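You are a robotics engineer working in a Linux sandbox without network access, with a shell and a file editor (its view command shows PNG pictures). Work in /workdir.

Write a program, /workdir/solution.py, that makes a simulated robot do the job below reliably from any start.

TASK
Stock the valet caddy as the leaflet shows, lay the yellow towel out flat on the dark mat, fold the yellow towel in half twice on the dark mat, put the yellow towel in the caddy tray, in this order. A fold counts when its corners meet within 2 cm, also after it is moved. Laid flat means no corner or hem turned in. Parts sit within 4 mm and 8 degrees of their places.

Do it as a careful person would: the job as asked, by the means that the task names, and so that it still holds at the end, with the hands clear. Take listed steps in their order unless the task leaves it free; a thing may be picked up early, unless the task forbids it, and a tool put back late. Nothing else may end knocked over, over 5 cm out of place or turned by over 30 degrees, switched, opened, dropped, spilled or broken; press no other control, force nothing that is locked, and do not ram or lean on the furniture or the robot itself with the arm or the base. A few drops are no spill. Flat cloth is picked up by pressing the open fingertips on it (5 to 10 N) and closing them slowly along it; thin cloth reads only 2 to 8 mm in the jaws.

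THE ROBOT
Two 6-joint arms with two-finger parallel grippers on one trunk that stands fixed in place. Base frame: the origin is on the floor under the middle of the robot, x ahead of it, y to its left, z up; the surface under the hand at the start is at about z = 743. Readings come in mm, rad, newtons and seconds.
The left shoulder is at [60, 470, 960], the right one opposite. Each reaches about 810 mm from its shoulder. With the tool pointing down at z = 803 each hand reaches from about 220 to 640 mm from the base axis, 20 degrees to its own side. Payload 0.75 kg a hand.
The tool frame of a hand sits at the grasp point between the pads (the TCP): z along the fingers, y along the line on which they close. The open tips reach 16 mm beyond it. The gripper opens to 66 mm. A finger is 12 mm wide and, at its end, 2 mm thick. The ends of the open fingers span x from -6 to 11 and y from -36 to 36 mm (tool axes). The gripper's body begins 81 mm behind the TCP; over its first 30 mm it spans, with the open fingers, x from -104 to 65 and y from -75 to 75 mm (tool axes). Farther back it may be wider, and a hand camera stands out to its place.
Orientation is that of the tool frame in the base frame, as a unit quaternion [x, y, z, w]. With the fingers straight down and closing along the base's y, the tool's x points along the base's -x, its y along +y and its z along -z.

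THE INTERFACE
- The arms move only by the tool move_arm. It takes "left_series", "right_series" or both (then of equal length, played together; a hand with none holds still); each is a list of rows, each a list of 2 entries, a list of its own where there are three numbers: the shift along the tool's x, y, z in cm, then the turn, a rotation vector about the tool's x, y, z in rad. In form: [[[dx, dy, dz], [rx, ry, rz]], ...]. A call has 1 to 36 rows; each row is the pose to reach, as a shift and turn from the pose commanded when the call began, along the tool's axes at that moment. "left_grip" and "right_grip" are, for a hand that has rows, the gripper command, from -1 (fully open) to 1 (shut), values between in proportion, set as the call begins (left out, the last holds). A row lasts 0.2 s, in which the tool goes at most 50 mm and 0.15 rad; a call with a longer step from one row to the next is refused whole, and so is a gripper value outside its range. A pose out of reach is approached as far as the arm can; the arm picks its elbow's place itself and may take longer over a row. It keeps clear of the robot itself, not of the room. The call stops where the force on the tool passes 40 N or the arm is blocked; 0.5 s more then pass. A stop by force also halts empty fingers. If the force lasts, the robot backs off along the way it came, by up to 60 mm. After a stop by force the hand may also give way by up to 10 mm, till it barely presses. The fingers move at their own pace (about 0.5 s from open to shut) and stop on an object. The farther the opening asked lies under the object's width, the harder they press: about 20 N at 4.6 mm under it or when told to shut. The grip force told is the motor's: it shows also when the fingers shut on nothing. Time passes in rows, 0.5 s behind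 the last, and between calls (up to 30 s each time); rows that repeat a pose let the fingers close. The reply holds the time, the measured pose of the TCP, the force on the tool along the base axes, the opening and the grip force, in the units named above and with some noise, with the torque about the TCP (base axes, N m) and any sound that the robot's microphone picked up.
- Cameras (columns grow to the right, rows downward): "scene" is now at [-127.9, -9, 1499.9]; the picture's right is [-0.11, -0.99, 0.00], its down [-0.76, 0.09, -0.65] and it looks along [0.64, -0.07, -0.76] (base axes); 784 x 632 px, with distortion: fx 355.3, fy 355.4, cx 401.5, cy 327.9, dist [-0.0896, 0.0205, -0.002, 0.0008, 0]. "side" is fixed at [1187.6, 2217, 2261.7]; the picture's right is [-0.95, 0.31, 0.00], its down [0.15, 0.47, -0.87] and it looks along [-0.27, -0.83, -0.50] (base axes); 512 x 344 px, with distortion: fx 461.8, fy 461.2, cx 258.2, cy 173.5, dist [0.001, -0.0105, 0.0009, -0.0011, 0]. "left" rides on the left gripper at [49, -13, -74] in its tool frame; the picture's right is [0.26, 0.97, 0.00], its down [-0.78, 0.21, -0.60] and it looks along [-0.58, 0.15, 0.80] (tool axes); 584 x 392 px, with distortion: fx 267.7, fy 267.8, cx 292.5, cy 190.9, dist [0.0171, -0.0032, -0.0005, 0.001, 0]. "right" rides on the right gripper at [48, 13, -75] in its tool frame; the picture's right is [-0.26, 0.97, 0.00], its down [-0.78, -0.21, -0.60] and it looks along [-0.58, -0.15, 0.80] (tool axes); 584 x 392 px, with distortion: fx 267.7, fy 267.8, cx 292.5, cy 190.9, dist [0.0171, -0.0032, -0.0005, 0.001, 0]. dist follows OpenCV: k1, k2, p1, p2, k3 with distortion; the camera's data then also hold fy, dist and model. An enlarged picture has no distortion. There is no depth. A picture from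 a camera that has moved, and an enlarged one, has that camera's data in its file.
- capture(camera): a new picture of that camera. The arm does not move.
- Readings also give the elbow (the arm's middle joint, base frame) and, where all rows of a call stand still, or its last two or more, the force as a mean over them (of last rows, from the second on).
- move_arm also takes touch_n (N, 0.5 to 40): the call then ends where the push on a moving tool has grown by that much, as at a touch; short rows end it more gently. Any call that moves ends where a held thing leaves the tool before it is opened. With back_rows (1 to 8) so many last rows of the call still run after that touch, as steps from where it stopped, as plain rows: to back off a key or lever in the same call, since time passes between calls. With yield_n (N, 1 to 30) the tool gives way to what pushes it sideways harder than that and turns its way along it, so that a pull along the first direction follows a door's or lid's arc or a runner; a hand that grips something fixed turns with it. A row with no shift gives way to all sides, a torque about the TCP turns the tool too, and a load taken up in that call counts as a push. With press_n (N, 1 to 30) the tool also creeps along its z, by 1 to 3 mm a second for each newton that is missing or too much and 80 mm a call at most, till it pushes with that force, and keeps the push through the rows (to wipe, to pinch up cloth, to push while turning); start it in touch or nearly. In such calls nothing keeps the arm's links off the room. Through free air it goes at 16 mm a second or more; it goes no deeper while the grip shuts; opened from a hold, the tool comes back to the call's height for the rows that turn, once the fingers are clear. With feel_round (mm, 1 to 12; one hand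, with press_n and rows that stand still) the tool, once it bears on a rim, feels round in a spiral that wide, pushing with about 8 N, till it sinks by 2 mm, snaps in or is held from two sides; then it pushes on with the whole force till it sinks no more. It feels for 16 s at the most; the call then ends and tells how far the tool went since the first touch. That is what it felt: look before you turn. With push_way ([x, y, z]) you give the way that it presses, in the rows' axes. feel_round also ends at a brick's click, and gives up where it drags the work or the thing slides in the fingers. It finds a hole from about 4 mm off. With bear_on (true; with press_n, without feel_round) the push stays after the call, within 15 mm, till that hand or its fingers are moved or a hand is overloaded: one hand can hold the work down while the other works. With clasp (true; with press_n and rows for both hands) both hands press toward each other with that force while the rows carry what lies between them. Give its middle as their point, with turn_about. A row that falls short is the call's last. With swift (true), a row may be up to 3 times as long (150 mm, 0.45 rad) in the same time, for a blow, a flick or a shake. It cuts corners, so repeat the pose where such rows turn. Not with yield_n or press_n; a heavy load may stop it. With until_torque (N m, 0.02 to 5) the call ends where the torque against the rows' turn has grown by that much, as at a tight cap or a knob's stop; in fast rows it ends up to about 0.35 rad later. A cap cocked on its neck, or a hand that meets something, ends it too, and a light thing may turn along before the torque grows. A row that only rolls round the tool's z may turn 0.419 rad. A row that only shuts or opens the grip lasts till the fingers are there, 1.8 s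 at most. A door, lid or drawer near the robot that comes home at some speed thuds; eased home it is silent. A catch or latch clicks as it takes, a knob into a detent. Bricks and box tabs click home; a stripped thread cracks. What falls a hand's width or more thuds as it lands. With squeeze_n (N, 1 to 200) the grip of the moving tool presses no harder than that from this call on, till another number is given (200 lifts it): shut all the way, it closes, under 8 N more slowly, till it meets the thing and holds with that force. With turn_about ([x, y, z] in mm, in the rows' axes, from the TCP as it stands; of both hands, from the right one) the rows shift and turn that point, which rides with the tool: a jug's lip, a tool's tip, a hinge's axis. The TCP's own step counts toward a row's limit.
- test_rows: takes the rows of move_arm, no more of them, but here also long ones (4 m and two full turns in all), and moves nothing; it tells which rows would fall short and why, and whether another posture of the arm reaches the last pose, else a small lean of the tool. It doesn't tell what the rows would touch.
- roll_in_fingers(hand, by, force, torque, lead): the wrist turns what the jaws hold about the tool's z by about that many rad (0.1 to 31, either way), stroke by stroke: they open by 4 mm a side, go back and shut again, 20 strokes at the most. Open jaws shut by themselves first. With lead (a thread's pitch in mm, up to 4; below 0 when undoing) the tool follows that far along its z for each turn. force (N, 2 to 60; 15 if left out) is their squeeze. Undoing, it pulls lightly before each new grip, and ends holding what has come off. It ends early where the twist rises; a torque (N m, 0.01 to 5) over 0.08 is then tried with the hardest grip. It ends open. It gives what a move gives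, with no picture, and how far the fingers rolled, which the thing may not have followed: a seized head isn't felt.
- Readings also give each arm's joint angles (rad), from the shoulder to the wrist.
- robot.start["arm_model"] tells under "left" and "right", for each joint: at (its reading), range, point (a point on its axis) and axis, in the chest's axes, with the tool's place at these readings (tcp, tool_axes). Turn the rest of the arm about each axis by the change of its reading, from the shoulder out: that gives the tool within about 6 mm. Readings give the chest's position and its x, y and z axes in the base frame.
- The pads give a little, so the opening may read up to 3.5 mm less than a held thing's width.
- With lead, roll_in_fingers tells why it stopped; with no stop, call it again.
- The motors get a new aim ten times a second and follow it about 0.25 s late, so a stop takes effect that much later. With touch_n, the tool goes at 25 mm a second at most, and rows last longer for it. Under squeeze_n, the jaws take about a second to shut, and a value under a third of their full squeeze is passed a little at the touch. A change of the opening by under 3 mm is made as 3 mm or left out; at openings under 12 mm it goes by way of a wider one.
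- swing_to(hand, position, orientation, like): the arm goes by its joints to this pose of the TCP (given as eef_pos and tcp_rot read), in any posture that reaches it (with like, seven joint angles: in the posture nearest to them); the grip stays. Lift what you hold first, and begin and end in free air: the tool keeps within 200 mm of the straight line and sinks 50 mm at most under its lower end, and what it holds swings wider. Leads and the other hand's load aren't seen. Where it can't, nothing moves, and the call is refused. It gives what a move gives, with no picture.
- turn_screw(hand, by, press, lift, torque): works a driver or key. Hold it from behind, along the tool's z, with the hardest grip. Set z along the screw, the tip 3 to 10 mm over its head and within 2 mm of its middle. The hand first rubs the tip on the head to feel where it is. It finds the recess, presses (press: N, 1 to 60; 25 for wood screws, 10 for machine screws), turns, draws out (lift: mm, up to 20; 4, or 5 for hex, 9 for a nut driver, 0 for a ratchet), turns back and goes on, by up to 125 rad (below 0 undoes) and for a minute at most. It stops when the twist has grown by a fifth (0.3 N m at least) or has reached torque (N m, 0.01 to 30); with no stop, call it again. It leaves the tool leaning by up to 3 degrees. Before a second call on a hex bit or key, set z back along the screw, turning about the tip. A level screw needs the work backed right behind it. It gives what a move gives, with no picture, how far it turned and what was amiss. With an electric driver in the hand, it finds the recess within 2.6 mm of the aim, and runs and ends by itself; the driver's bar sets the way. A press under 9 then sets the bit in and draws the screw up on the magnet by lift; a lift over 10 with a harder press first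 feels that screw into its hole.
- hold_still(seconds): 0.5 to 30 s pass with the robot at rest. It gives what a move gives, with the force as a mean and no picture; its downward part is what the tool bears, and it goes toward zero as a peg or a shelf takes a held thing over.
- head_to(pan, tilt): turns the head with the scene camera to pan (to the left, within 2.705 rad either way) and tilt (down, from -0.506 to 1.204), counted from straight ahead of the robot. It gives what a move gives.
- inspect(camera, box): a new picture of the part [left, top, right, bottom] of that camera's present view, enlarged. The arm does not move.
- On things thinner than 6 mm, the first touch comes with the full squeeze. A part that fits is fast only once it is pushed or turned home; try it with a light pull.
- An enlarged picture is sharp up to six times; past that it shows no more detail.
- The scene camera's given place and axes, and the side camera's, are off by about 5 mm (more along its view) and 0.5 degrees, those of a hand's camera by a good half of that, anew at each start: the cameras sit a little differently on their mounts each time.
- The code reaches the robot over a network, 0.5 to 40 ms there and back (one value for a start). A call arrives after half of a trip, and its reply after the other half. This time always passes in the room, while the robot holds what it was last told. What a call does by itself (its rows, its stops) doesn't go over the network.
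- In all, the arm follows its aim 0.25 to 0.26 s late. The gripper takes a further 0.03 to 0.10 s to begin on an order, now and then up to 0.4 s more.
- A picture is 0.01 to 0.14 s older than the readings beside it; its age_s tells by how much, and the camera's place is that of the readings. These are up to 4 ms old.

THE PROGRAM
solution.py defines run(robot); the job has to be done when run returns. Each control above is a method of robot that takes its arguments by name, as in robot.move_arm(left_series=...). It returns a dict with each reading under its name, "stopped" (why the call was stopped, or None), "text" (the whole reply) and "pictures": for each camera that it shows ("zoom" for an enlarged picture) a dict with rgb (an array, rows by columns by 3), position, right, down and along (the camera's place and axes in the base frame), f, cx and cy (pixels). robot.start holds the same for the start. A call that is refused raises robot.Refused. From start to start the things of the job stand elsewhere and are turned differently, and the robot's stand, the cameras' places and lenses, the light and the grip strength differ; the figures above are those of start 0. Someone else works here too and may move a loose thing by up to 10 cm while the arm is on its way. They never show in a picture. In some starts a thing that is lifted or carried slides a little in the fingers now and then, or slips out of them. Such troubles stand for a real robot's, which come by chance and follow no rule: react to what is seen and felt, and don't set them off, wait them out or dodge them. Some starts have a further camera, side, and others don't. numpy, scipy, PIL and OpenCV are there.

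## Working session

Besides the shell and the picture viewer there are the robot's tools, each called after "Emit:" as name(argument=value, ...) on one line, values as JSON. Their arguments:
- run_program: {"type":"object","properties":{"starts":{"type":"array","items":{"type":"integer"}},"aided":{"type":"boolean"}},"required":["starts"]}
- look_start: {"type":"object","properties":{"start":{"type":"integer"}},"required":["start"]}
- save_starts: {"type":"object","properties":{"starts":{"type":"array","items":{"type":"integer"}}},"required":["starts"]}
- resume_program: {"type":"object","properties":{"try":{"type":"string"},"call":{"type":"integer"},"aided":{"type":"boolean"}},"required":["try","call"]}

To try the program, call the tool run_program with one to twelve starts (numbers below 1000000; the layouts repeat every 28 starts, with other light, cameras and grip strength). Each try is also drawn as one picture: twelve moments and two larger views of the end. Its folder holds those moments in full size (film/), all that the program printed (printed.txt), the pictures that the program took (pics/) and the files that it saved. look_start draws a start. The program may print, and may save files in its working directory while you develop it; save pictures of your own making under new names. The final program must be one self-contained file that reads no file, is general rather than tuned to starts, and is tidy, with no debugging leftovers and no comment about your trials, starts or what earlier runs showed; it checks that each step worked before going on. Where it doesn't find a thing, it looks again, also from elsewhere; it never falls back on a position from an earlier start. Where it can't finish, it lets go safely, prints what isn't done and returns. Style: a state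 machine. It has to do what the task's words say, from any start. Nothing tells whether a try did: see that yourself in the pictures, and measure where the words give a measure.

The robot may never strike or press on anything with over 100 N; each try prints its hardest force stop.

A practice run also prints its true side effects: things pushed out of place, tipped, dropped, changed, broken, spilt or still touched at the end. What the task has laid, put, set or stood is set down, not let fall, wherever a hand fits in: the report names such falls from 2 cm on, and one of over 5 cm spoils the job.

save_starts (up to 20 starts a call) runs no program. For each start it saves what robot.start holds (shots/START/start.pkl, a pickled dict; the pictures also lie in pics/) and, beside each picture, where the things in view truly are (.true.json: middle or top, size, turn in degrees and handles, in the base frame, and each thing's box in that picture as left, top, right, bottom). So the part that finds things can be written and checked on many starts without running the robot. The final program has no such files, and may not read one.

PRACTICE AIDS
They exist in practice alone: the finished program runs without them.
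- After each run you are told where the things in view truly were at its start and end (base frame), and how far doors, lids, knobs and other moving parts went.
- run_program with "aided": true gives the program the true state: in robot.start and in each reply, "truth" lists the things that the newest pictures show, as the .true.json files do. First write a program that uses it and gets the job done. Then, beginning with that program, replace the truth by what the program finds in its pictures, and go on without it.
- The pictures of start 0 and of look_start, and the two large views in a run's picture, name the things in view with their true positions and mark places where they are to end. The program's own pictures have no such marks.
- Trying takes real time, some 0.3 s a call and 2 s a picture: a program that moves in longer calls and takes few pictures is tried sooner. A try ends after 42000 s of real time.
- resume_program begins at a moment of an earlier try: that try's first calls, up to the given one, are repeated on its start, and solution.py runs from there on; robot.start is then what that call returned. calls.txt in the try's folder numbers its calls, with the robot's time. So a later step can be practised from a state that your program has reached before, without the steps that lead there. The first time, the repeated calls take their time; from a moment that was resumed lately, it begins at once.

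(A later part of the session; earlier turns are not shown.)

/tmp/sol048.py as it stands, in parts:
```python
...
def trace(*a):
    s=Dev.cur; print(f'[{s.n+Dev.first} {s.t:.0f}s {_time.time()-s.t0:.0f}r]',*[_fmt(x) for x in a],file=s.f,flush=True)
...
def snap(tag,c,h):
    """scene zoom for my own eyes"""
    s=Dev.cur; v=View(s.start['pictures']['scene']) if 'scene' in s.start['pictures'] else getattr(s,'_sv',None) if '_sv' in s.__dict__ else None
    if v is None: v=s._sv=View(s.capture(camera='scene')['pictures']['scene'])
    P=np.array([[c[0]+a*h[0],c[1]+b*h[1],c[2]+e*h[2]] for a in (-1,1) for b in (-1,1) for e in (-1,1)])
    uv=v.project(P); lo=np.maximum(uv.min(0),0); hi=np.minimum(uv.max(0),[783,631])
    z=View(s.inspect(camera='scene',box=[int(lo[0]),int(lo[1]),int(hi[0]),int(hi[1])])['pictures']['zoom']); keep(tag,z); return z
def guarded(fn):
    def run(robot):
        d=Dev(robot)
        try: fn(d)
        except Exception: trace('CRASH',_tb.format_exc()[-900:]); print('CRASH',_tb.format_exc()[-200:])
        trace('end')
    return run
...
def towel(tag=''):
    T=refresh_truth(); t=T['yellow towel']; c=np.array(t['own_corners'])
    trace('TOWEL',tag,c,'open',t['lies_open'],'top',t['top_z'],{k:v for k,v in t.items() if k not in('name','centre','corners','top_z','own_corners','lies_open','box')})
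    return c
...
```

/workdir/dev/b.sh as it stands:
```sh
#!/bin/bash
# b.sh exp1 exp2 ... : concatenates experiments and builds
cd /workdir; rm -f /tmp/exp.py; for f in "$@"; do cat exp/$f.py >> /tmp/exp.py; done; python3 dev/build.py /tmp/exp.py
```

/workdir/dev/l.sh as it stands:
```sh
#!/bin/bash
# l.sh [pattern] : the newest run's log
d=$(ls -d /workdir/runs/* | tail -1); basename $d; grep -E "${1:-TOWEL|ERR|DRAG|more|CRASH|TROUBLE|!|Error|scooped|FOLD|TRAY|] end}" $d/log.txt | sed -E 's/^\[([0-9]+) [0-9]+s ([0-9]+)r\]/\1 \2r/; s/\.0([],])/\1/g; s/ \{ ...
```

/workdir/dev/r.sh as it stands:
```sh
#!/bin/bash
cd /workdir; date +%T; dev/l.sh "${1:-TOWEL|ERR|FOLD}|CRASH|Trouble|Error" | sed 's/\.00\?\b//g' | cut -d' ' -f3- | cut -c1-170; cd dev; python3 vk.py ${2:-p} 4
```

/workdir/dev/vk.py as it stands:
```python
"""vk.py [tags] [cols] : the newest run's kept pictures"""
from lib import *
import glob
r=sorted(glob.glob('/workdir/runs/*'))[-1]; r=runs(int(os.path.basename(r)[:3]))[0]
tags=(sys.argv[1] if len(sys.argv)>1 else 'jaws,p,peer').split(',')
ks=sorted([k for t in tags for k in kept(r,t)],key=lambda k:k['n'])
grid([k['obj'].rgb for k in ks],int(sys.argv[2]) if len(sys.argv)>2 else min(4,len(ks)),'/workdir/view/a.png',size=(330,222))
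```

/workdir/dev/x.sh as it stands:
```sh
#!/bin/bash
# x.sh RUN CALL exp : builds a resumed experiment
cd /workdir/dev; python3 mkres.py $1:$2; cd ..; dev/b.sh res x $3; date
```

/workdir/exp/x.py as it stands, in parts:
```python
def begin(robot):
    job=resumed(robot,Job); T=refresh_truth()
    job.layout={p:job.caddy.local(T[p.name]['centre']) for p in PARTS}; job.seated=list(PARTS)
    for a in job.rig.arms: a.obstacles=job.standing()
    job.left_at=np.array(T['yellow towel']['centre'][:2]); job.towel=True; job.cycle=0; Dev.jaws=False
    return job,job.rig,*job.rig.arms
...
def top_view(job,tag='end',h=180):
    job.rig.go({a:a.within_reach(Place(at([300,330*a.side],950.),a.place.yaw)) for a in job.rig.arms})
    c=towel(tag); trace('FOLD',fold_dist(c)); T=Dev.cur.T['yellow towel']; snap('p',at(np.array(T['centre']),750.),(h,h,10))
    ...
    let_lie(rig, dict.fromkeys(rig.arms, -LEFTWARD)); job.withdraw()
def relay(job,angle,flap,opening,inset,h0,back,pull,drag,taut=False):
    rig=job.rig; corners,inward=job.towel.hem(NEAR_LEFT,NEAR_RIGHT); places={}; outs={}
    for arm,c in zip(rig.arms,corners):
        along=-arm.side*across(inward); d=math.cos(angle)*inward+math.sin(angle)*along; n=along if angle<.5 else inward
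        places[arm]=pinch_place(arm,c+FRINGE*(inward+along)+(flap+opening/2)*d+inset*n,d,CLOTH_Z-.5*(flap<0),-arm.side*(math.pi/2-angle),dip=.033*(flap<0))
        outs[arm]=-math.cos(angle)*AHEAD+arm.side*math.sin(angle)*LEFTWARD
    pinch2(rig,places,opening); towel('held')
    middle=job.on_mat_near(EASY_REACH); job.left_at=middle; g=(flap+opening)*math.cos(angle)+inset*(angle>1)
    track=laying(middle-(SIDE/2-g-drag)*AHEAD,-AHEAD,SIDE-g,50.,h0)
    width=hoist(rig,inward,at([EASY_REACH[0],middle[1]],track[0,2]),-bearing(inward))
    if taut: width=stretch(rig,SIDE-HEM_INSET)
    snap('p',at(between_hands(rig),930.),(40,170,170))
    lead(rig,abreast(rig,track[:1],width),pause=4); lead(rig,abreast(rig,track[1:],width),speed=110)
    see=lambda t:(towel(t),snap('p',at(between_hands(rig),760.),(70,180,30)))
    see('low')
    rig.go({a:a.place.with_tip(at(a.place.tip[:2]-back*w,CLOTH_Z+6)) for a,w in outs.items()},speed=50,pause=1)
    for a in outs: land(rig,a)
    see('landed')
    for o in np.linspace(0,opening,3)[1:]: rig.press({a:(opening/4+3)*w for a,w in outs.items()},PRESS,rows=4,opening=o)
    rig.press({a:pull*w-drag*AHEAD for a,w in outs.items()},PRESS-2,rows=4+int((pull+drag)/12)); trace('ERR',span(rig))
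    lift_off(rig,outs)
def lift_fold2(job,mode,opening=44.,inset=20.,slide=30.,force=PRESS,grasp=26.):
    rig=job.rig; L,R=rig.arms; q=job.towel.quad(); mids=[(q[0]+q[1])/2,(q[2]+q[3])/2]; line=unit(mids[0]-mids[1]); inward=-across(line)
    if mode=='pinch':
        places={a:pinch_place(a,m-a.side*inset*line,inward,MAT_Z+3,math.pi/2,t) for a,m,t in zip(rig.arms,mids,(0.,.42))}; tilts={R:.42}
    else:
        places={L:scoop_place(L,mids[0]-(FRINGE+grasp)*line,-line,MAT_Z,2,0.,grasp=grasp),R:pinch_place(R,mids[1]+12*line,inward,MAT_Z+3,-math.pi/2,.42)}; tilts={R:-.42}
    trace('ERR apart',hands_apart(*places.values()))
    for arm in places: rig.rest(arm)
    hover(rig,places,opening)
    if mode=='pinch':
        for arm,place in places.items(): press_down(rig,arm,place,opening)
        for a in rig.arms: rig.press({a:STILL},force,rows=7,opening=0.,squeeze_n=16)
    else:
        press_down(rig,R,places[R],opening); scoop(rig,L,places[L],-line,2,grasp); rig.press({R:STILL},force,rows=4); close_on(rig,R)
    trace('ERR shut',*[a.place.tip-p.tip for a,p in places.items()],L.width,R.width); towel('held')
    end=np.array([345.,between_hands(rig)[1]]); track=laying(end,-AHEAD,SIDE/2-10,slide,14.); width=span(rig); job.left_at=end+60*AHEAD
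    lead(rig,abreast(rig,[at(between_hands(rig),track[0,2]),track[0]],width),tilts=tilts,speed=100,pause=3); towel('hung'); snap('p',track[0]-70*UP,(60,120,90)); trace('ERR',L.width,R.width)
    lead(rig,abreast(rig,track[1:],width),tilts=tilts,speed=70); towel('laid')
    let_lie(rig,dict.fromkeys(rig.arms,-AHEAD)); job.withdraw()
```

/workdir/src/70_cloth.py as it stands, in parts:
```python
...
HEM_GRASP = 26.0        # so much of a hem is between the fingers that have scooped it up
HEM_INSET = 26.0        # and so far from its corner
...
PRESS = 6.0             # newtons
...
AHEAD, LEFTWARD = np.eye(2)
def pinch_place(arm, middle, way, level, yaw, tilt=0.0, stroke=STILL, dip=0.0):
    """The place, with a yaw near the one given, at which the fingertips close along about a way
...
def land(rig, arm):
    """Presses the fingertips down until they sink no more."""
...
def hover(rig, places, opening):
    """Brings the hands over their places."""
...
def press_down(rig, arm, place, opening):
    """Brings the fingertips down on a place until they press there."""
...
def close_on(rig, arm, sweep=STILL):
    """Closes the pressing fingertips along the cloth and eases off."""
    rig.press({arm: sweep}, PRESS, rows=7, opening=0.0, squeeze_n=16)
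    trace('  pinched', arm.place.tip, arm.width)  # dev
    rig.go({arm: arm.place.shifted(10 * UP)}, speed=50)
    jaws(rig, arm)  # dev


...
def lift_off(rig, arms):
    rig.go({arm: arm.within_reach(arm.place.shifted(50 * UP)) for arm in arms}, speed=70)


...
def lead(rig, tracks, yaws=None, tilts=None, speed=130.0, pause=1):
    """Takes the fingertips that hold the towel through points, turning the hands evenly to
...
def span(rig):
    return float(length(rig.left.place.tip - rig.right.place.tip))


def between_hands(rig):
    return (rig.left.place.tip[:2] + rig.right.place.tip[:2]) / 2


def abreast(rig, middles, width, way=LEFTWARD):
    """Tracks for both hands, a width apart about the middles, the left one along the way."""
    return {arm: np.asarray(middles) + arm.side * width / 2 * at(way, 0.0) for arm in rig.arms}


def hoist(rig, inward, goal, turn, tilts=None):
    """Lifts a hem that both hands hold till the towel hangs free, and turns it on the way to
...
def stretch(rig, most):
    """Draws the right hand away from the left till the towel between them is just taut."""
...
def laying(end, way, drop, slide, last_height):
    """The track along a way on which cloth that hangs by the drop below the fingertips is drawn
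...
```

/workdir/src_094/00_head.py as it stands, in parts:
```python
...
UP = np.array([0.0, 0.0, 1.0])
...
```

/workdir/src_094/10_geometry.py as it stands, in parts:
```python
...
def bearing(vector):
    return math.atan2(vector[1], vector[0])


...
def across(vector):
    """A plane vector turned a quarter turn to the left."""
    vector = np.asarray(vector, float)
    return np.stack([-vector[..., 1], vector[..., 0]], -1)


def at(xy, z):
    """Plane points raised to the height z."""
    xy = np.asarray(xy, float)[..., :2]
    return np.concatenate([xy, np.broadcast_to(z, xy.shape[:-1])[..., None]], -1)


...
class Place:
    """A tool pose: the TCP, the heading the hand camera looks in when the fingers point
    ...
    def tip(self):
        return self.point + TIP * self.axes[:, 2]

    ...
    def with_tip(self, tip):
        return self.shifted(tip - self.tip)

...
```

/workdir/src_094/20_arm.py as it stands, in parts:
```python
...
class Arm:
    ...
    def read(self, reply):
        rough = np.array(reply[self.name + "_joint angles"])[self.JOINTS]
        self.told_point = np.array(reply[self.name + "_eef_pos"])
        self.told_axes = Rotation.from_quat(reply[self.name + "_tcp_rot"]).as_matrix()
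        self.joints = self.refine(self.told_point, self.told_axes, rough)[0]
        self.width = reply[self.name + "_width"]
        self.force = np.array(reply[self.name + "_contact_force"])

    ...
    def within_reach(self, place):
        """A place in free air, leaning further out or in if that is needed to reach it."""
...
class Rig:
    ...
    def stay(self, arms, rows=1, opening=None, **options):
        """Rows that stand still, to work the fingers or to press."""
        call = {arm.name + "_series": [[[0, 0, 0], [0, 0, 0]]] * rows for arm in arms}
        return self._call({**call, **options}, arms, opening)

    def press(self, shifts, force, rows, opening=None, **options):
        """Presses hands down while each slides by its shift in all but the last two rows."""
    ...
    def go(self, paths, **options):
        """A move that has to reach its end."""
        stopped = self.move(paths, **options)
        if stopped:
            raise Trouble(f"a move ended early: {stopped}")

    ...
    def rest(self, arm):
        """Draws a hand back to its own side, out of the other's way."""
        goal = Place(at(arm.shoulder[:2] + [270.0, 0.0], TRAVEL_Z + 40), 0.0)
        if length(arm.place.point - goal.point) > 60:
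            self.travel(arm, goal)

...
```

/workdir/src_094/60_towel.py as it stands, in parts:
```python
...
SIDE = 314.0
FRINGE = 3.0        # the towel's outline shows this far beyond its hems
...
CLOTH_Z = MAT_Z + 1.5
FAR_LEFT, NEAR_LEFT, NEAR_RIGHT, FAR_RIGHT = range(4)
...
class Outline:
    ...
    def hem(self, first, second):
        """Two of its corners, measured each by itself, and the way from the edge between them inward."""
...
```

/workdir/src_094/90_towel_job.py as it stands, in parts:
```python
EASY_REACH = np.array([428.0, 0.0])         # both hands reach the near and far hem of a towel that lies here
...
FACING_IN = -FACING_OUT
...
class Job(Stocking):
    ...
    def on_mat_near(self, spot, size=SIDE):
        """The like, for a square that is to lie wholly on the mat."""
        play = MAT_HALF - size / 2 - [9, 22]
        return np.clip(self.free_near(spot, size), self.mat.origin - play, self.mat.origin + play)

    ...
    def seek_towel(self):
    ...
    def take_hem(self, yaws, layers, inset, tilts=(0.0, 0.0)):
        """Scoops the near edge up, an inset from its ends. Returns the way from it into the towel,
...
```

View /workdir/view/a.png

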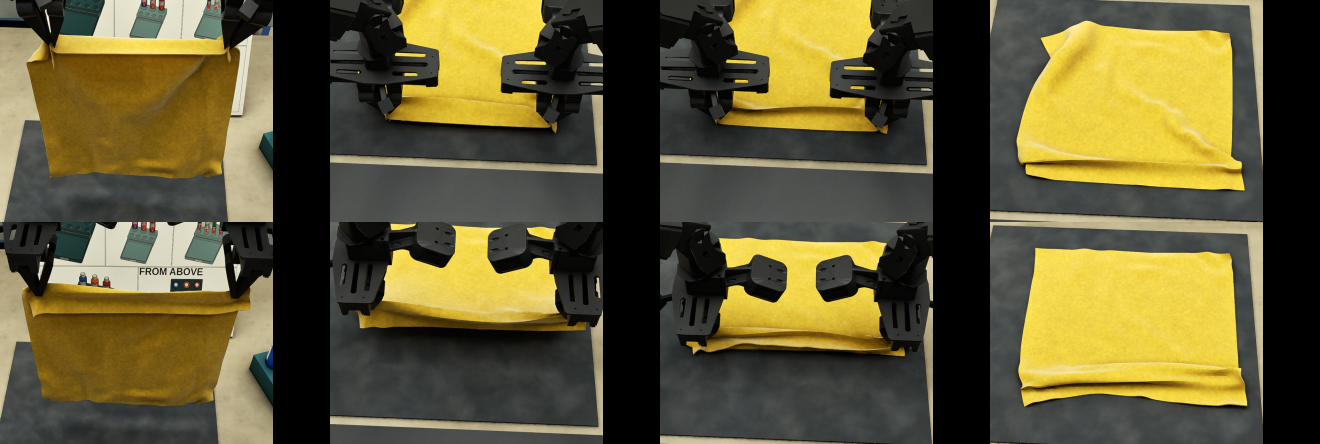

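```bash
cd /workdir; python3 dev/sq.py 094 | cut -c1-420; cat dev/vs.py
```

```text
224 D O 458:75[4,5,15] I 487:77[21,1,-2] I 515:78[11,9,17] S !hands would meet 524:78[10,10,18] S !hands would meet 533:78[10,10,18] D O 618:86[57,5,40] I 663:90[41,5,13] I 710:88[40,8,13] S+ 748:88[54,16,33] I 759:88[54,15,32] I 793:87[51,0,35] S+ 830:96[7,4,3][15,9,5,8] I !hand fell short 852:96[6,4,3][10,13,6,8] I 879:90[19,6,5] D O 967:89[20,47,33] I 1027:90[16,41,13] I 1088:81[46,68,25] 4198r
225 D O 444:75[15,4,34] I 491:77[-4,19,43] I 535:78[-6,0,38] D O 631:91[40,6,26] I 676:81[47,20,28] I 737:85[41,-10,15] S+ 771:89[30,-2,20] I !hands would meet !hands would meet !hands would meet !hands would meet !hands would meet !hands would meet !hands would meet !hands would meet !hands would meet !hands would meet !hands would meet !hands would meet !hands would meet !hands would meet !hands would meet !hands w
227 ![197. 346. 740.] ![197. 346. 740.] ![197. 346. 740.] ![197. 346. 740.] D O 855:85[-6,-2,13] I 886:86[-8,-6,3][56,15,9,16] I 954:88[12,3,6] S+ 991:96[14,13,10] I 1042:93[2,0,10] I 1061:93[2,-1,9][15,14,16,2] S+ 1100:95[11,8,5] I 1135:95[-3,2,8][0,14,5,18] I 1182:89[4,14,18] D !catch the towel 1203:89[4,4,12] D O 1293:92[17,2,16] I 1343:91[13,3,22] I 1389:90[14,7,18] S+ 1435:96[4,-1,3][7,26,9,5] I 1470:90[19,2,9] 
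228 D O 451:62 D O 537:95[2,5,15] I 569:94[5,7,16] I 601:94[6,6,16] S+ 643:95[12,12,9] I !hands would meet !hands would meet !hands would meet !hands would meet !hands would meet !hands would meet !hands would meet !hands would meet !hands would meet !hands would meet !hands would meet !hands would meet !hands would meet !hands would meet !hands would meet !hands would meet !hands would meet !hands would meet !hands 
229 D !by a corner D O 472:88[22,1,28] I 518:92[80,-1,0] I 549:92[82,0,0] S+ 586:77[25,26,28] I 617:77[28,27,28] I 648:71[32,28,33] D O 739:78[42,17,31] I 799:80[20,10,11] I 840:75[16,14,36] D !by a corner D !hand fell short 924:57 D !catch the towel 4154r
230 D O 456:98[-5,-1,2][8,0,4,6] F1 T F2 ST C D D O 808:96[-3,-3,8][14,5,3,4] I 839:93[11,-3,4] I 869:94[6,-3,3][6,15,4,15] S+ 908:97[3,9,2][4,3,7,16] I 944:93[2,2,4][11,5,26,6] I 972:88[2,22,9] S+ 1012:97[17,1,5] I 1043:93[2,1,9][1,17,7,13] I 1090:94[5,5,9][15,0,10,7] 3954r
232 !in its hole !where it was !where it was !in its hole D O 655:82[52,33,53] I 716:82[69,11,38] I 781:74 D O 870:81[66,23,52] I 934:81[73,8,52] I D O 1067:91[9,7,10] I 1098:93[14,9,1] I 1132:93[7,9,4][7,27,18,35] S+ 1167:94[1,6,8][16,6,41,12] I 1213:85[14,29,33] I 1261:91[4,-3,14] S+ 1296:95[13,14,11] I 1359:91[12,11,5] I 1409:91[11,6,15] 4899r
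235 D O 455:86[17,17,22] I 516:90[-10,-1,-9][33,8,8,35] I 566:85[8,23,12] S+ 608:97[10,1,-2] I 639:95[2,2,2][7,17,24,9] I 685:90[5,17,7] S+ 727:97[14,12,3] I 777:94[2,1,9][11,16,11,15] I 824:91[10,10,17] D O 912:87[39,10,26] I 973:88[43,7,6] I 1002:81[70,11,12] D !it was laid D !by a corner D O 1150:81 4393r
237 D O 454:96[2,4,19] I 483:93[3,6,15] I 516:94[5,6,20] S+ 557:96[10,15,11] I 618:94[7,4,2][13,7,13,5] I 649:95[2,-2,12] S+ 690:98[3,6,2][4,2,6,15] I 721:92[1,14,16] I 755:94[6,-2,10] D O 846:89[11,46,32] I 909:92[3,37,14] I 955:81[7,63,22] D O 1043:86[44,21,42] I 1110:84[50,18,50] I 1169:60 4363r
243 D O 456:92[1,37,23] I 502:89[19,15,5] I 551:92[1,-9,5][11,17,8,22] S+ 593:99[10,-2,-2] I 628:87[58,7,11] I 659:90[23,6,9] S+ 699:98[2,7,0][14,3,4,11] I 733:94[10,14,11] I 766:94[-2,15,8] D O 855:93[-1,0,13] I 890:94[1,2,12] I 923:94[2,3,13] S+ 966:94[10,1,6] I 999:92[-3,2,8][3,25,4,14] I 1048:84[24,16,32] S+ 1088:96[-1,3,4][22,4,4,16] I 1137:91[8,11,18] I 1172:92[10,1,17] 4081r
244 D O 429:96[1,4,15] I 459:98[-1,3,-1][8,21,7,4] I 487:91[7,5,13] S+ ![601. 48. 769.] 527:91[8,33,13] I 559:96[6,-1,2][10,16,10,2] I 586:89[18,3,9] D !catch the towel 602:89[16,3,9] D O 691:90[26,17,28] I 757:89[19,14,22] I 815:87[33,3,24] S+ 856:90[30,2,22] I 872:90[30,1,24] I 888:90[30,1,22] S+ 924:95[16,14,14] I 934:95[15,14,12] I 965:90[19,12,20] D O 1051:90[9,12,29] I 1100:90[6,16,23] I 1148:88[12,42,18] S+ ![
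246 D O 447:97[5,0,4][13,9,4,3] I 477:96[12,2,6] I 508:93[3,5,6][21,10,11,5] S !hands would meet 518:93[4,5,7][18,10,13,4] S+ 556:96[11,6,10] I 587:94[1,3,12] I 600:94[3,5,13] D O 696:97[3,-1,1][18,5,2,1] I 730:92[12,3,6] I 762:92[7,1,5][12,13,4,18] S+ 795:98[2,-2,1][10,5,4,5] F1 T F2 ST C D D !it was laid 4025r
"""vs.py RUN cols size mm start:call,call ... : top views of the scans nearest after those calls"""
from vout import *
n,cols,sz,mm=map(int,sys.argv[1:5]); ims=[];lab=[]
for a in sys.argv[5:]:
    s,cs=a.split(':'); ks=kept(f'/workdir/runs/{n:03d}_start{s}','scan')
    for c in map(int,cs.split(',')):
        k=next(k for k in ks if k['n']>=c); im,o=draw(k['obj'],k['around'],k['truth'] if 'yellow towel' in k['truth'] else None,mm,marks=False); ims.append(im); lab.append(f"{s} n{k['n']}")
grid(ims,cols,'/workdir/view/a.png',size=(sz,sz),labels=lab)
```

```bash
cd /workdir/dev; python3 vs.py 94 7 250 420 224:457,617,966 225:443,630 227:854,1292 228:450,536 229:471,738 230:455,807 232:654,869,1066 235:454,911,1149 237:453,845,1042 243:455,854 244:428,690,1050 246:446
```

```text
(no output)
```

View /workdir/view/a.png

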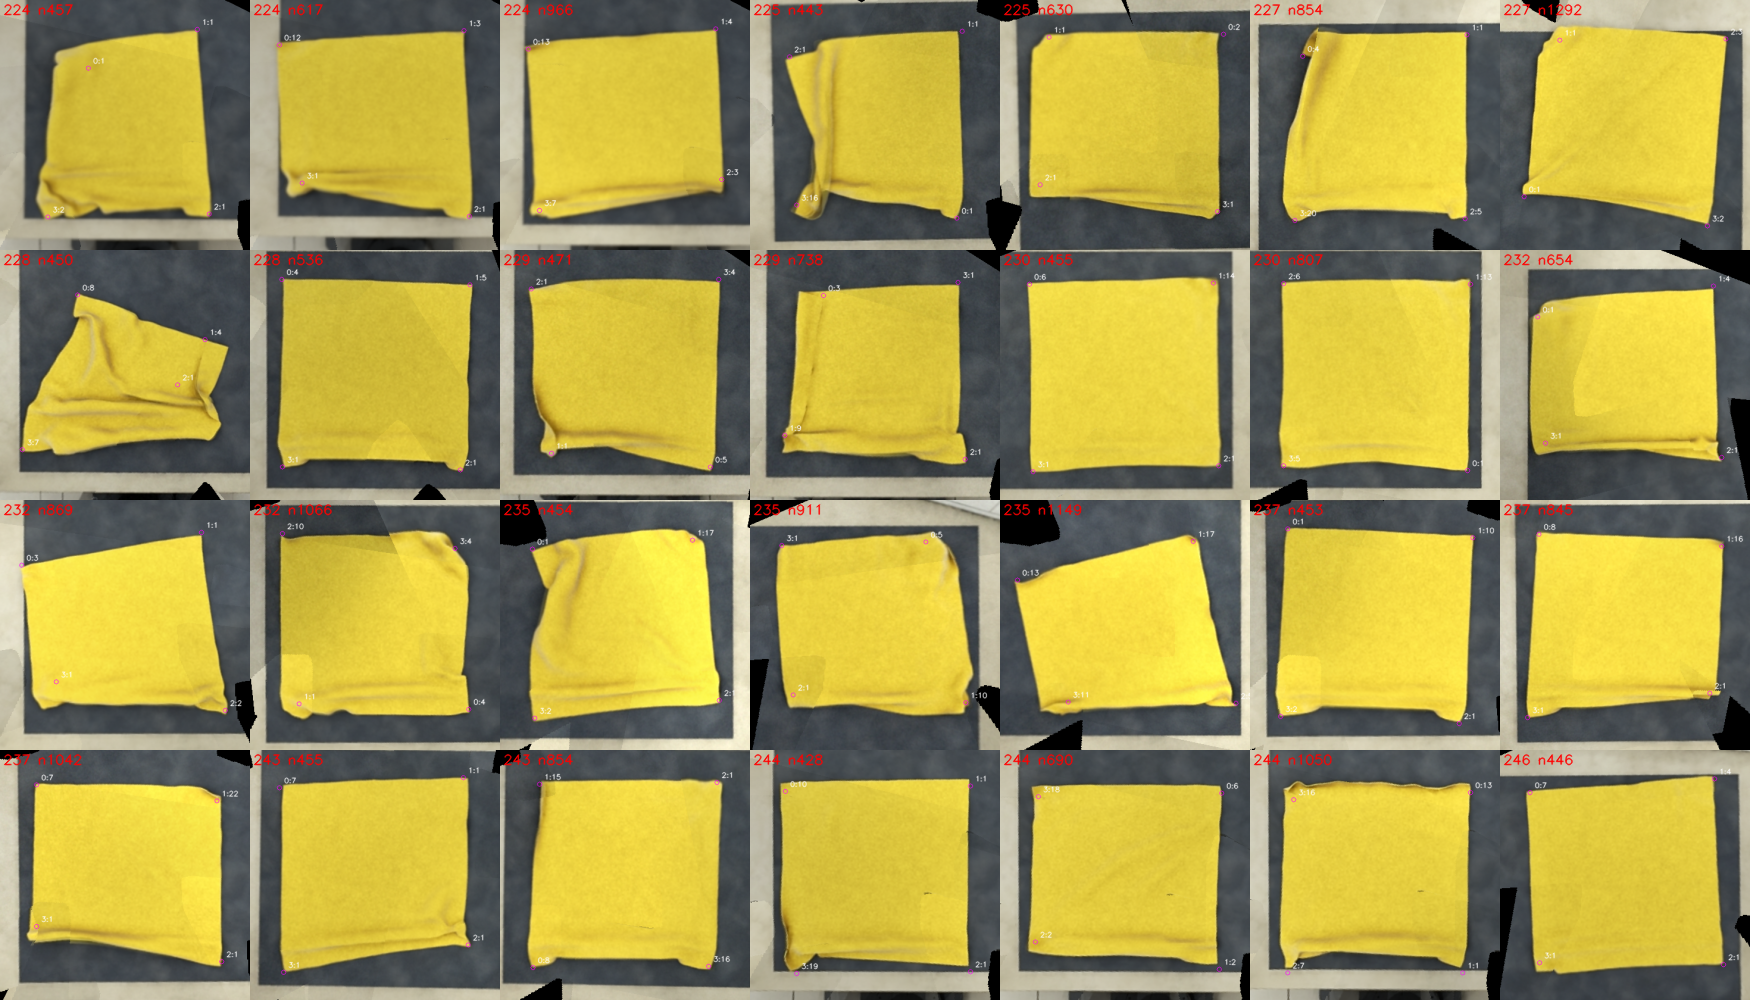

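```bash
cd /workdir; python3 - <<'E'
import re
s=open('exp/x.py').read()
a=s.index('def relay('); b=s.index('def lift_fold2(')
s=s[:a]+'''def relay(job,angle,flap,opening,inset,h0,pull,drag,extra=0.):
    rig=job.rig; corners,inward=job.towel.hem(NEAR_LEFT,NEAR_RIGHT); places={}; outs={}; ds={}
    for arm,c in zip(rig.arms,corners):
        along=-arm.side*across(inward); d=ds[arm]=math.cos(angle)*inward+math.sin(angle)*along; n=along if angle<.5 else inward
        places[arm]=pinch_place(arm,c+FRINGE*(inward+along)+(flap+opening/2)*d+inset*n,d,CLOTH_Z-.5*(flap<0),-arm.side*(math.pi/2-angle),dip=.033*(flap<0))
        outs[arm]=-math.cos(angle)*AHEAD+arm.side*math.sin(angle)*LEFTWARD; rig.rest(arm)
    hover(rig,places,opening)
    for arm,place in places.items():
        press_down(rig,arm,place,opening); a=arm.place.tip; close_on(rig,arm,(opening/2+4)*ds[arm]); trace('ERR pinch',place.yaw,a-place.tip,arm.place.tip-place.tip,arm.width)
    towel('held')
    middle=job.on_mat_near(EASY_REACH); job.left_at=middle; g=(flap+opening)*math.cos(angle)+inset*(angle>1)
    track=laying(middle-(SIDE/2-g-drag)*AHEAD,-AHEAD,SIDE-g,50.,h0)
    width=hoist(rig,inward,at([EASY_REACH[0],middle[1]],track[0,2]),-bearing(inward))+extra
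    lead(rig,abreast(rig,track[:1],width),pause=4); snap('p',at(between_hands(rig),930.),(40,170,170)); lead(rig,abreast(rig,track[1:],width),speed=110)
    see=lambda t:(towel(t),snap('p',at(between_hands(rig),760.),(70,180,30)))
    see('low')
    rig.go({a:a.place.with_tip(at(a.place.tip[:2],CLOTH_Z+6)) for a,w in outs.items()},speed=50,pause=1)
    for a in outs: land(rig,a)
    for o in np.linspace(0,opening,4)[1:]: rig.press({a:(opening/6+2)*w for a,w in outs.items()},PRESS,rows=4,opening=o)
    see('opened')
    if pull+drag: rig.press({a:pull*w-drag*AHEAD for a,w in outs.items()},PRESS-2,rows=4+int((pull+drag)/12)); trace('ERR',span(rig))
    lift_off(rig,outs)
'''+s[b:]
open('exp/x.py','w').write(s)
E
cat > exp/x7.py <<'E'
def main(robot):
    job,rig,L,R=begin(robot); job.seek_towel()
    relay(job,math.pi/4,-12.,44.,0.,14.,0.,0.); top_view(job); job.seek_towel()
    relay(job,math.pi/2,-12.,38.,11.,14.,0.,0.); top_view(job)
run=guarded(main)
E
dev/x.sh 094_start230 456 x7
```

```text
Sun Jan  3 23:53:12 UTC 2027
```

Emit:
resume_program(try="094_start230", call=456, aided=true)

```text
start 230: the program ran to its end; ended at 877 s after 94 calls; force stops 0; side effects: none; picture: runs/100_start230/film.png
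truly, at the start (base frame, mm): valet caddy middle [467.0, -399.0, 760.0], turned -69.0 degrees; glass cleaner bottle middle [425.0, 508.0, 800.0], turned -137.0 degrees; wax bottle middle [380.0, 303.0, 800.0], turned -114.0 degrees; wheel cleaner bottle middle [337.0, 534.0, 800.0], turned 111.0 degrees; touch-up paint stick middle [298.0, 329.0, 782.0], turned 84.0 degrees; lacquer stick middle [251.0, 454.0, 782.0], turned -164.0 degrees; door seal stick middle [250.0, 288.0, 782.0], turned 157.0 degrees; lock oil stick middle [332.0, 416.0, 782.0], turned 85.0 degrees; yellow towel middle [593.0, 409.0, 760.0], its own corners [[589.0, 421.0, 743.0], [666.0, 361.0, 750.0], [615.0, 404.0, 771.0], [452.0, 466.0, 741.0]], 27% lying open; dark mat top [435.0, 40.0, 743.0], turned -90.0 degrees; caddy tray top [411.0, -420.0, 744.0], turned -69.0 degrees; valet leaflet middle [758.0, -6.0, 873.0], turned -88.0 degrees
truly, at the end (base frame, mm): valet caddy middle [467.0, -399.0, 760.0], turned -69.0 degrees; glass cleaner bottle middle [562.0, -290.0, 808.0], turned -54.0 degrees; wax bottle middle [585.0, -354.0, 808.0], turned 159.0 degrees; wheel cleaner bottle middle [609.0, -419.0, 808.0], turned 43.0 degrees; touch-up paint stick middle [503.0, -303.0, 790.0], turned 38.0 degrees; lacquer stick middle [521.0, -351.0, 790.0], turned 162.0 degrees; door seal stick middle [540.0, -400.0, 790.0], turned 164.0 degrees; lock oil stick middle [557.0, -446.0, 790.0], turned 32.0 degrees; yellow towel middle [406.0, 11.0, 746.0], its own corners [[529.0, 162.0, 744.0], [547.0, -141.0, 755.0], [265.0, -119.0, 749.0], [279.0, 143.0, 755.0]], 89% lying open; dark mat top [435.0, 40.0, 743.0], turned -90.0 degrees; caddy tray top [411.0, -420.0, 744.0], turned -69.0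 degrees
```

```bash
cd /workdir; dev/r.sh
```

```text
23:59:50
100_start230
ERR pinch -2.33 [-0.85,0.2,0.04] [18.4,-19.7,11.1] 2.20
ERR pinch -0.75 [0.4,0.51,0.75] [16.1,15.4,9.3] 1.90
TOWEL held [[580,174,749],[580,-135,757],[296,-124,752],[291,143,756]] open 0.96 top 766
TOWEL low [[592,165,747],[579,-145,756],[291,-123,753],[293,140,757]] open 0.95 top 767
TOWEL opened [[592,165,748],[579,-145,756],[280,-133,744],[291,143,744]] open 0.95 top 757
TOWEL end [[592,165,748],[579,-145,756],[275,-136,744],[288,146,744]] open 0.95 top 756
FOLD [310,437,305,304,412,282]
ERR pinch 0.01 [1.28,-1.6,0.24] [3.6,-25,10.5] 1.90
ERR pinch 0.01 [2.22,1.21,0.73] [0.8,19.3,11.4] 1.90
TOWEL held [[591,165,747],[576,-146,756],[276,-119,754],[287,129,754]] open 0.91 top 767
TOWEL low [[529,162,744],[547,-141,755],[271,-113,756],[278,132,757]] open 0.88 top 770
TOWEL opened [[529,162,744],[547,-141,755],[266,-116,747],[279,143,755]] open 0.88 top 770
TOWEL end [[529,162,744],[547,-141,755],[265,-119,749],[279,143,755]] open 0.89 top 770
FOLD [304,386,251,283,390,262]
```

View /workdir/view/a.png

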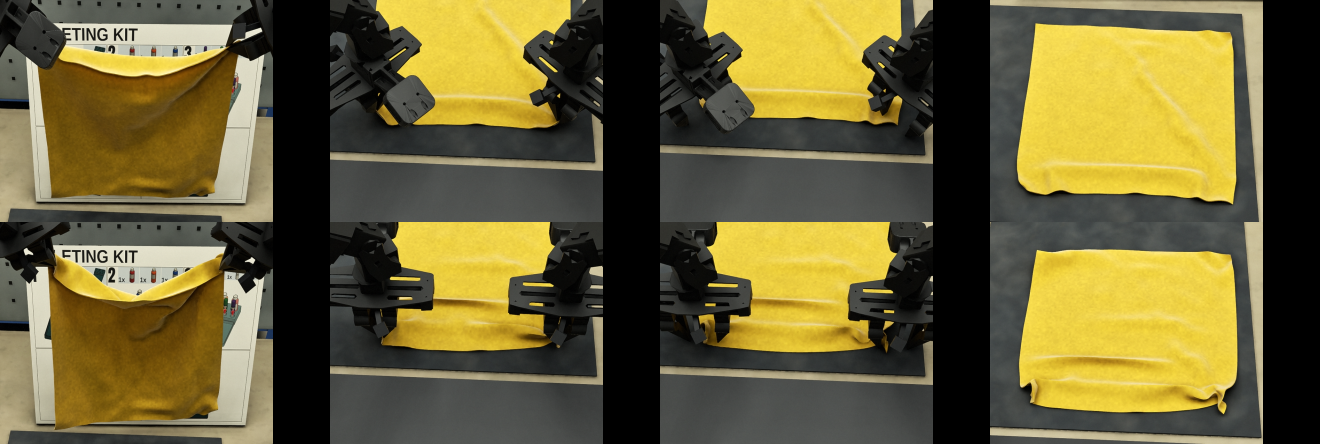

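```bash
cd /workdir; cat > exp/x7.py <<'E'
def main(robot):
    job,rig,L,R=begin(robot); job.seek_towel()
    relay(job,math.pi/4,8.,40.,0.,14.,8.,6.,extra=8.); top_view(job); job.seek_towel()
    relay(job,math.pi/4,13.,36.,0.,18.,8.,6.,extra=14.); top_view(job)
run=guarded(main)
E
dev/x.sh 094_start230 456 x7
```

```text
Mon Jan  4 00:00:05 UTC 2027
```

Emit:
resume_program(try="094_start230", call=456, aided=true)

```text
start 230: the program ran to its end; ended at 780 s after 27 calls; force stops 0; side effects: valet towel is still touched; picture: runs/101_start230/film.png
truly, at the start (base frame, mm): valet caddy middle [467.0, -399.0, 760.0], turned -69.0 degrees; glass cleaner bottle middle [425.0, 508.0, 800.0], turned -137.0 degrees; wax bottle middle [380.0, 303.0, 800.0], turned -114.0 degrees; wheel cleaner bottle middle [337.0, 534.0, 800.0], turned 111.0 degrees; touch-up paint stick middle [298.0, 329.0, 782.0], turned 84.0 degrees; lacquer stick middle [251.0, 454.0, 782.0], turned -164.0 degrees; door seal stick middle [250.0, 288.0, 782.0], turned 157.0 degrees; lock oil stick middle [332.0, 416.0, 782.0], turned 85.0 degrees; yellow towel middle [593.0, 409.0, 760.0], its own corners [[589.0, 421.0, 743.0], [666.0, 361.0, 750.0], [615.0, 404.0, 771.0], [452.0, 466.0, 741.0]], 27% lying open; dark mat top [435.0, 40.0, 743.0], turned -90.0 degrees; caddy tray top [411.0, -420.0, 744.0], turned -69.0 degrees; valet leaflet middle [758.0, -6.0, 873.0], turned -88.0 degrees
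truly, at the end (base frame, mm): valet caddy middle [467.0, -399.0, 760.0], turned -69.0 degrees; glass cleaner bottle middle [562.0, -290.0, 808.0], turned -54.0 degrees; wax bottle middle [585.0, -354.0, 808.0], turned 159.0 degrees; wheel cleaner bottle middle [609.0, -419.0, 808.0], turned 43.0 degrees; touch-up paint stick middle [503.0, -303.0, 790.0], turned 38.0 degrees; lacquer stick middle [521.0, -351.0, 790.0], turned 162.0 degrees; door seal stick middle [540.0, -400.0, 790.0], turned 164.0 degrees; lock oil stick middle [557.0, -446.0, 790.0], turned 32.0 degrees; yellow towel middle [376.0, 112.0, 857.0], its own corners [[323.0, 147.0, 787.0], [466.0, -8.0, 757.0], [334.0, 160.0, 782.0], [347.0, 138.0, 1035.0]], 25% lying open; dark mat top [435.0, 40.0, 743.0], turned -90.0 degrees; caddy tray top [411.0, -420.0, 744.0], turned -69.0 degrees
CRASH ^^^^^^^^^^^^^^^^^^^^^^^^^^^^^^^^^^^^^^^^^^^
  File "solution.py", line 1672, in lead
    raise Trouble("the towel slipped out of the fingers")
<run_path>.Trouble: the towel slipped out of the fingers
```

```bash
cd /workdir; dev/r.sh
```

```text
00:02:28
101_start230
ERR pinch -2.33 [-0.18,0.3,0.08] [13.5,-13.9,10.4] 2.50
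ERR pinch -0.75 [1.29,0.92,0.84] [17.5,19,11.5] 0
TOWEL held [[579,174,749],[582,-135,757],[282,-127,745],[294,139,746]] open 0.94 top 774
CRASH Traceback (most recent call last):
  raise Trouble("the towel slipped out of the fingers")
towel slipped out of the fingersTraceback (most recent call last):
  File "/workdir/dev/vk.py", line 7, in <module>
    grid([k['obj'].rgb for k in ks],int(sys.argv[2]) if len(sys.argv)>2 else min(4,len(ks)),'/workdir/view/a.png',size=(330,222))
    ~~~~^^^^^^^^^^^^^^^^^^^^^^^^^^^^^^^^^^^^^^^^^^^^^^^^^^^^^^^^^^^^^^^^^^^^^^^^^^^^^^^^^^^^^^^^^^^^^^^^^^^^^^^^^^^^^^^^^^^^^^^^^
  File "/workdir/dev/common.py", line 29, in grid
    cv2.imwrite(path,np.vstack([np.hstack(out[i:i+cols]) for i in range(0,len(out),cols)])[:,:,::-1])
                     ~~~~~~~~~^^^^^^^^^^^^^^^^^^^^^^^^^^^^^^^^^^^^^^^^^^^^^^^^^^^^^^^^^^^^
    return _nx.concatenate(arrs, 0, dtype=dtype, casting=casting)
           ~~~~~~~~~~~~~~~^^^^^^^^^^^^^^^^^^^^^^^^^^^^^^^^^^^^^^^
ValueError: need at least one array to concatenate
```

View /workdir/view/a.png

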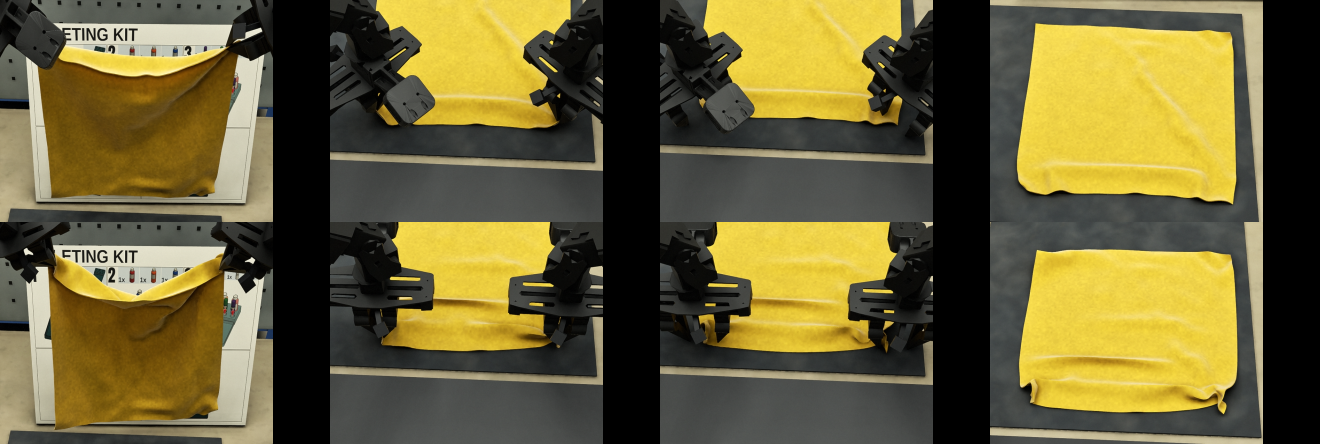

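```bash
cd /workdir/dev; python3 vs.py 94 6 290 400 224:829 227:990,1099,1434 228:642 230:907,1011 232:1166,1295 235:607,726 237:556,689 243:592,698,965 246:555,794
```

```text
(no output)
```

View /workdir/view/a.png

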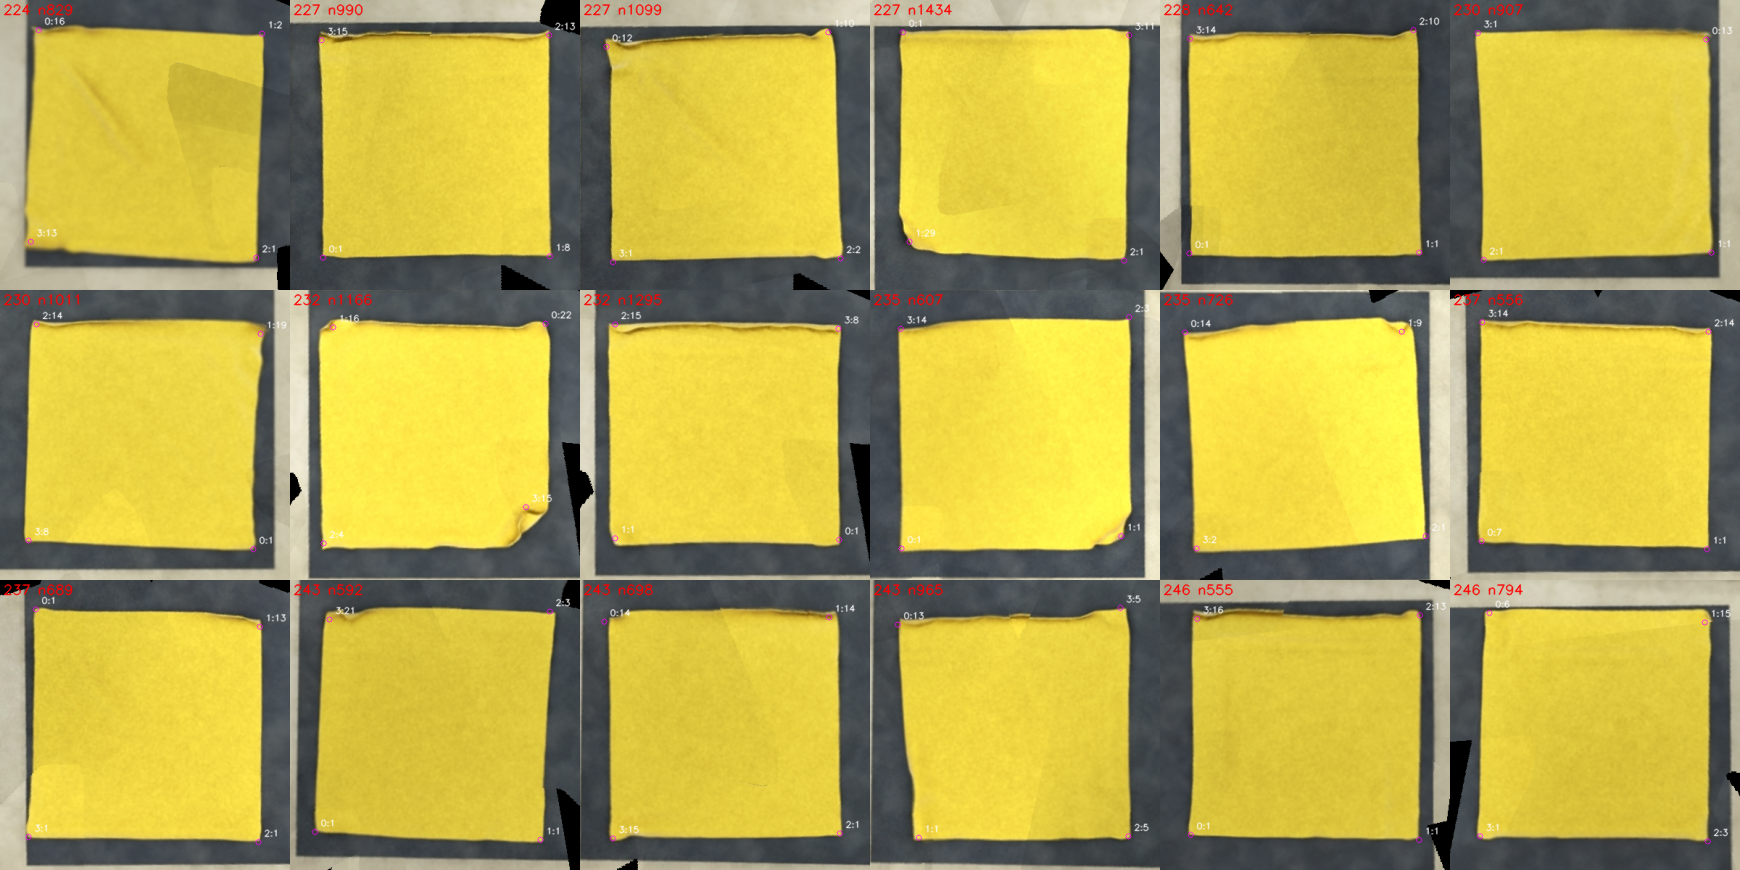

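```bash
cd /workdir; cat >> exp/x.py <<'E'
def tips_to(rig,goals,tries=2,speed=40):
    for _ in range(tries): rig.go({a:a.place.with_tip(g) for a,g in goals.items()},speed=speed,pause=2)
    trace('ERR tips',*[a.place.tip-g for a,g in goals.items()])
def turn_over(job,taut,inset=18.,zipper=True):
    rig, middle = job.rig, job.on_mat_near(EASY_REACH)
    inward, _ = job.take_hem(FACING_IN, 1, inset); job.left_at=middle; way=AHEAD
    track = laying(middle + (SIDE / 2 - HEM_GRASP) * way, way, SIDE - HEM_GRASP, 50.0, 10.0)
    width=hoist(rig, inward, at([EASY_REACH[0], middle[1]], track[0, 2]), -bearing(inward))
    if taut: width = stretch(rig, SIDE - HEM_INSET)
    trace('ERR width',width)
    lead(rig, abreast(rig, track[:1], width), pause=4); lead(rig, abreast(rig, track[1:], width), speed=110)
    ends={a:at(t[-1],CLOTH_Z+5) for a,t in abreast(rig, track, width).items()}
    tips_to(rig,ends,1); towel('low')
    rig.stay(rig.arms,3,opening=14.)
    lead(rig,{a:[e+[34,0,0]] for a,e in ends.items()},speed=40,pause=2); trace('ERR',*[a.place.tip-e for a,e in ends.items()]); towel('wiped')
    lift_off(rig,rig.arms); top_view(job)
    if zipper:
        for a,e in ends.items():
            p=a.within_reach(Place(e+[20,0,16],a.place.yaw)).with_tip(e+[20,0,0]); hover(rig,{a:p},0.); tips_to(rig,{a:p.tip+12*UP},1); tips_to(rig,{a:p.tip},1)
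            lead2(rig,a,p.tip-[0,a.side*150,0]); lift_off(rig,[a]); rig.rest(a)
        top_view(job)
def lead2(rig,a,tip):
    for t in np.linspace(a.place.tip,tip,5)[1:]:
        t[2]=tip[2]; rig.go({a:a.within_reach(Place(t+16*UP,a.place.yaw)).with_tip(t)},speed=50); trace('ERR zip',a.place.tip-t,a.force)
E
cat > exp/x7.py <<'E'
def main(robot):
    job,rig,L,R=begin(robot); job.seek_towel()
    turn_over(job,False); job.seek_towel()
    turn_over(job,True)
run=guarded(main)
E
dev/x.sh 094_start230 456 x7
```

```text
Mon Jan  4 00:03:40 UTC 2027
```

Emit:
resume_program(try="094_start230", call=456, aided=true)

```text
start 230: the program ran to its end; ended at 815 s after 45 calls; force stops 0; side effects: valet towel is still touched; picture: runs/102_start230/film.png
truly, at the start (base frame, mm): valet caddy middle [467.0, -399.0, 760.0], turned -69.0 degrees; glass cleaner bottle middle [425.0, 508.0, 800.0], turned -137.0 degrees; wax bottle middle [380.0, 303.0, 800.0], turned -114.0 degrees; wheel cleaner bottle middle [337.0, 534.0, 800.0], turned 111.0 degrees; touch-up paint stick middle [298.0, 329.0, 782.0], turned 84.0 degrees; lacquer stick middle [251.0, 454.0, 782.0], turned -164.0 degrees; door seal stick middle [250.0, 288.0, 782.0], turned 157.0 degrees; lock oil stick middle [332.0, 416.0, 782.0], turned 85.0 degrees; yellow towel middle [593.0, 409.0, 760.0], its own corners [[589.0, 421.0, 743.0], [666.0, 361.0, 750.0], [615.0, 404.0, 771.0], [452.0, 466.0, 741.0]], 27% lying open; dark mat top [435.0, 40.0, 743.0], turned -90.0 degrees; caddy tray top [411.0, -420.0, 744.0], turned -69.0 degrees; valet leaflet middle [758.0, -6.0, 873.0], turned -88.0 degrees
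truly, at the end (base frame, mm): valet caddy middle [467.0, -399.0, 760.0], turned -69.0 degrees; glass cleaner bottle middle [562.0, -290.0, 808.0], turned -54.0 degrees; wax bottle middle [585.0, -354.0, 808.0], turned 159.0 degrees; wheel cleaner bottle middle [609.0, -419.0, 808.0], turned 43.0 degrees; touch-up paint stick middle [503.0, -303.0, 790.0], turned 38.0 degrees; lacquer stick middle [521.0, -351.0, 790.0], turned 162.0 degrees; door seal stick middle [540.0, -400.0, 790.0], turned 164.0 degrees; lock oil stick middle [557.0, -446.0, 790.0], turned 32.0 degrees; yellow towel middle [429.0, 4.0, 746.0], its own corners [[274.0, 164.0, 744.0], [279.0, -150.0, 744.0], [585.0, -138.0, 755.0], [585.0, 130.0, 755.0]], 94% lying open; dark mat top [435.0, 40.0, 743.0], turned -90.0 degrees; caddy tray top [411.0, -420.0, 744.0], turned -69.0 degrees; valet leaflet middle [758.0, -6.0, 873.0], turned -88.0 degrees
CRASH ^^^
  File "solution.py", line 355, in within_reach
    raise Trouble(f"the {self.name} hand does not reach {np.round(place.point)}")
<run_path>.Trouble: the left hand does not reach [579.   6. 766.]
```

```bash
cd /workdir; dev/r.sh
```

```text
00:08:03
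102_start230
ERR width 289.51
ERR tips [-0.46,-1.1,-3.31] [-0.2,-1.81,-2.97]
TOWEL low [[266,164,744],[270,-148,744],[557,-145,745],[558,165,744]] open 0.94 top 765
ERR [33.5,-0.7,-0.8] [31.8,3.5,0.4]
TOWEL wiped [[268,164,744],[278,-150,744],[592,-137,746],[587,164,743]] open 0.97 top 755
TOWEL end [[268,164,744],[279,-150,744],[585,-138,755],[578,165,756]] open 0.97 top 756
FOLD [314,438,310,306,434,303]
ERR tips [-0.36,-0.34,0.78]
ERR tips [0.44,-0.51,0.28]
ERR zip [1.1,-0.7,8] [11.1,-6.6,-3.4]
ERR zip [4.4,7.2,-1.3] [-1.9,5.1,9.4]
ERR zip [0.37,-0.17,-0.01] [0.3,3.6,8.7]
CRASH Traceback (most recent call last):
  t[2]=tip[2]; rig.go({a:a.within_reach(Place(t+16*UP,a.place.yaw)).with_tip(t)},speed=50); trace('ERR zip',a.place.tip-t,a.force)
  raise Trouble(f"the {self.name} hand does not reach {np.round(place.point)}")
left hand does not reach [579.   6. 766.]
```

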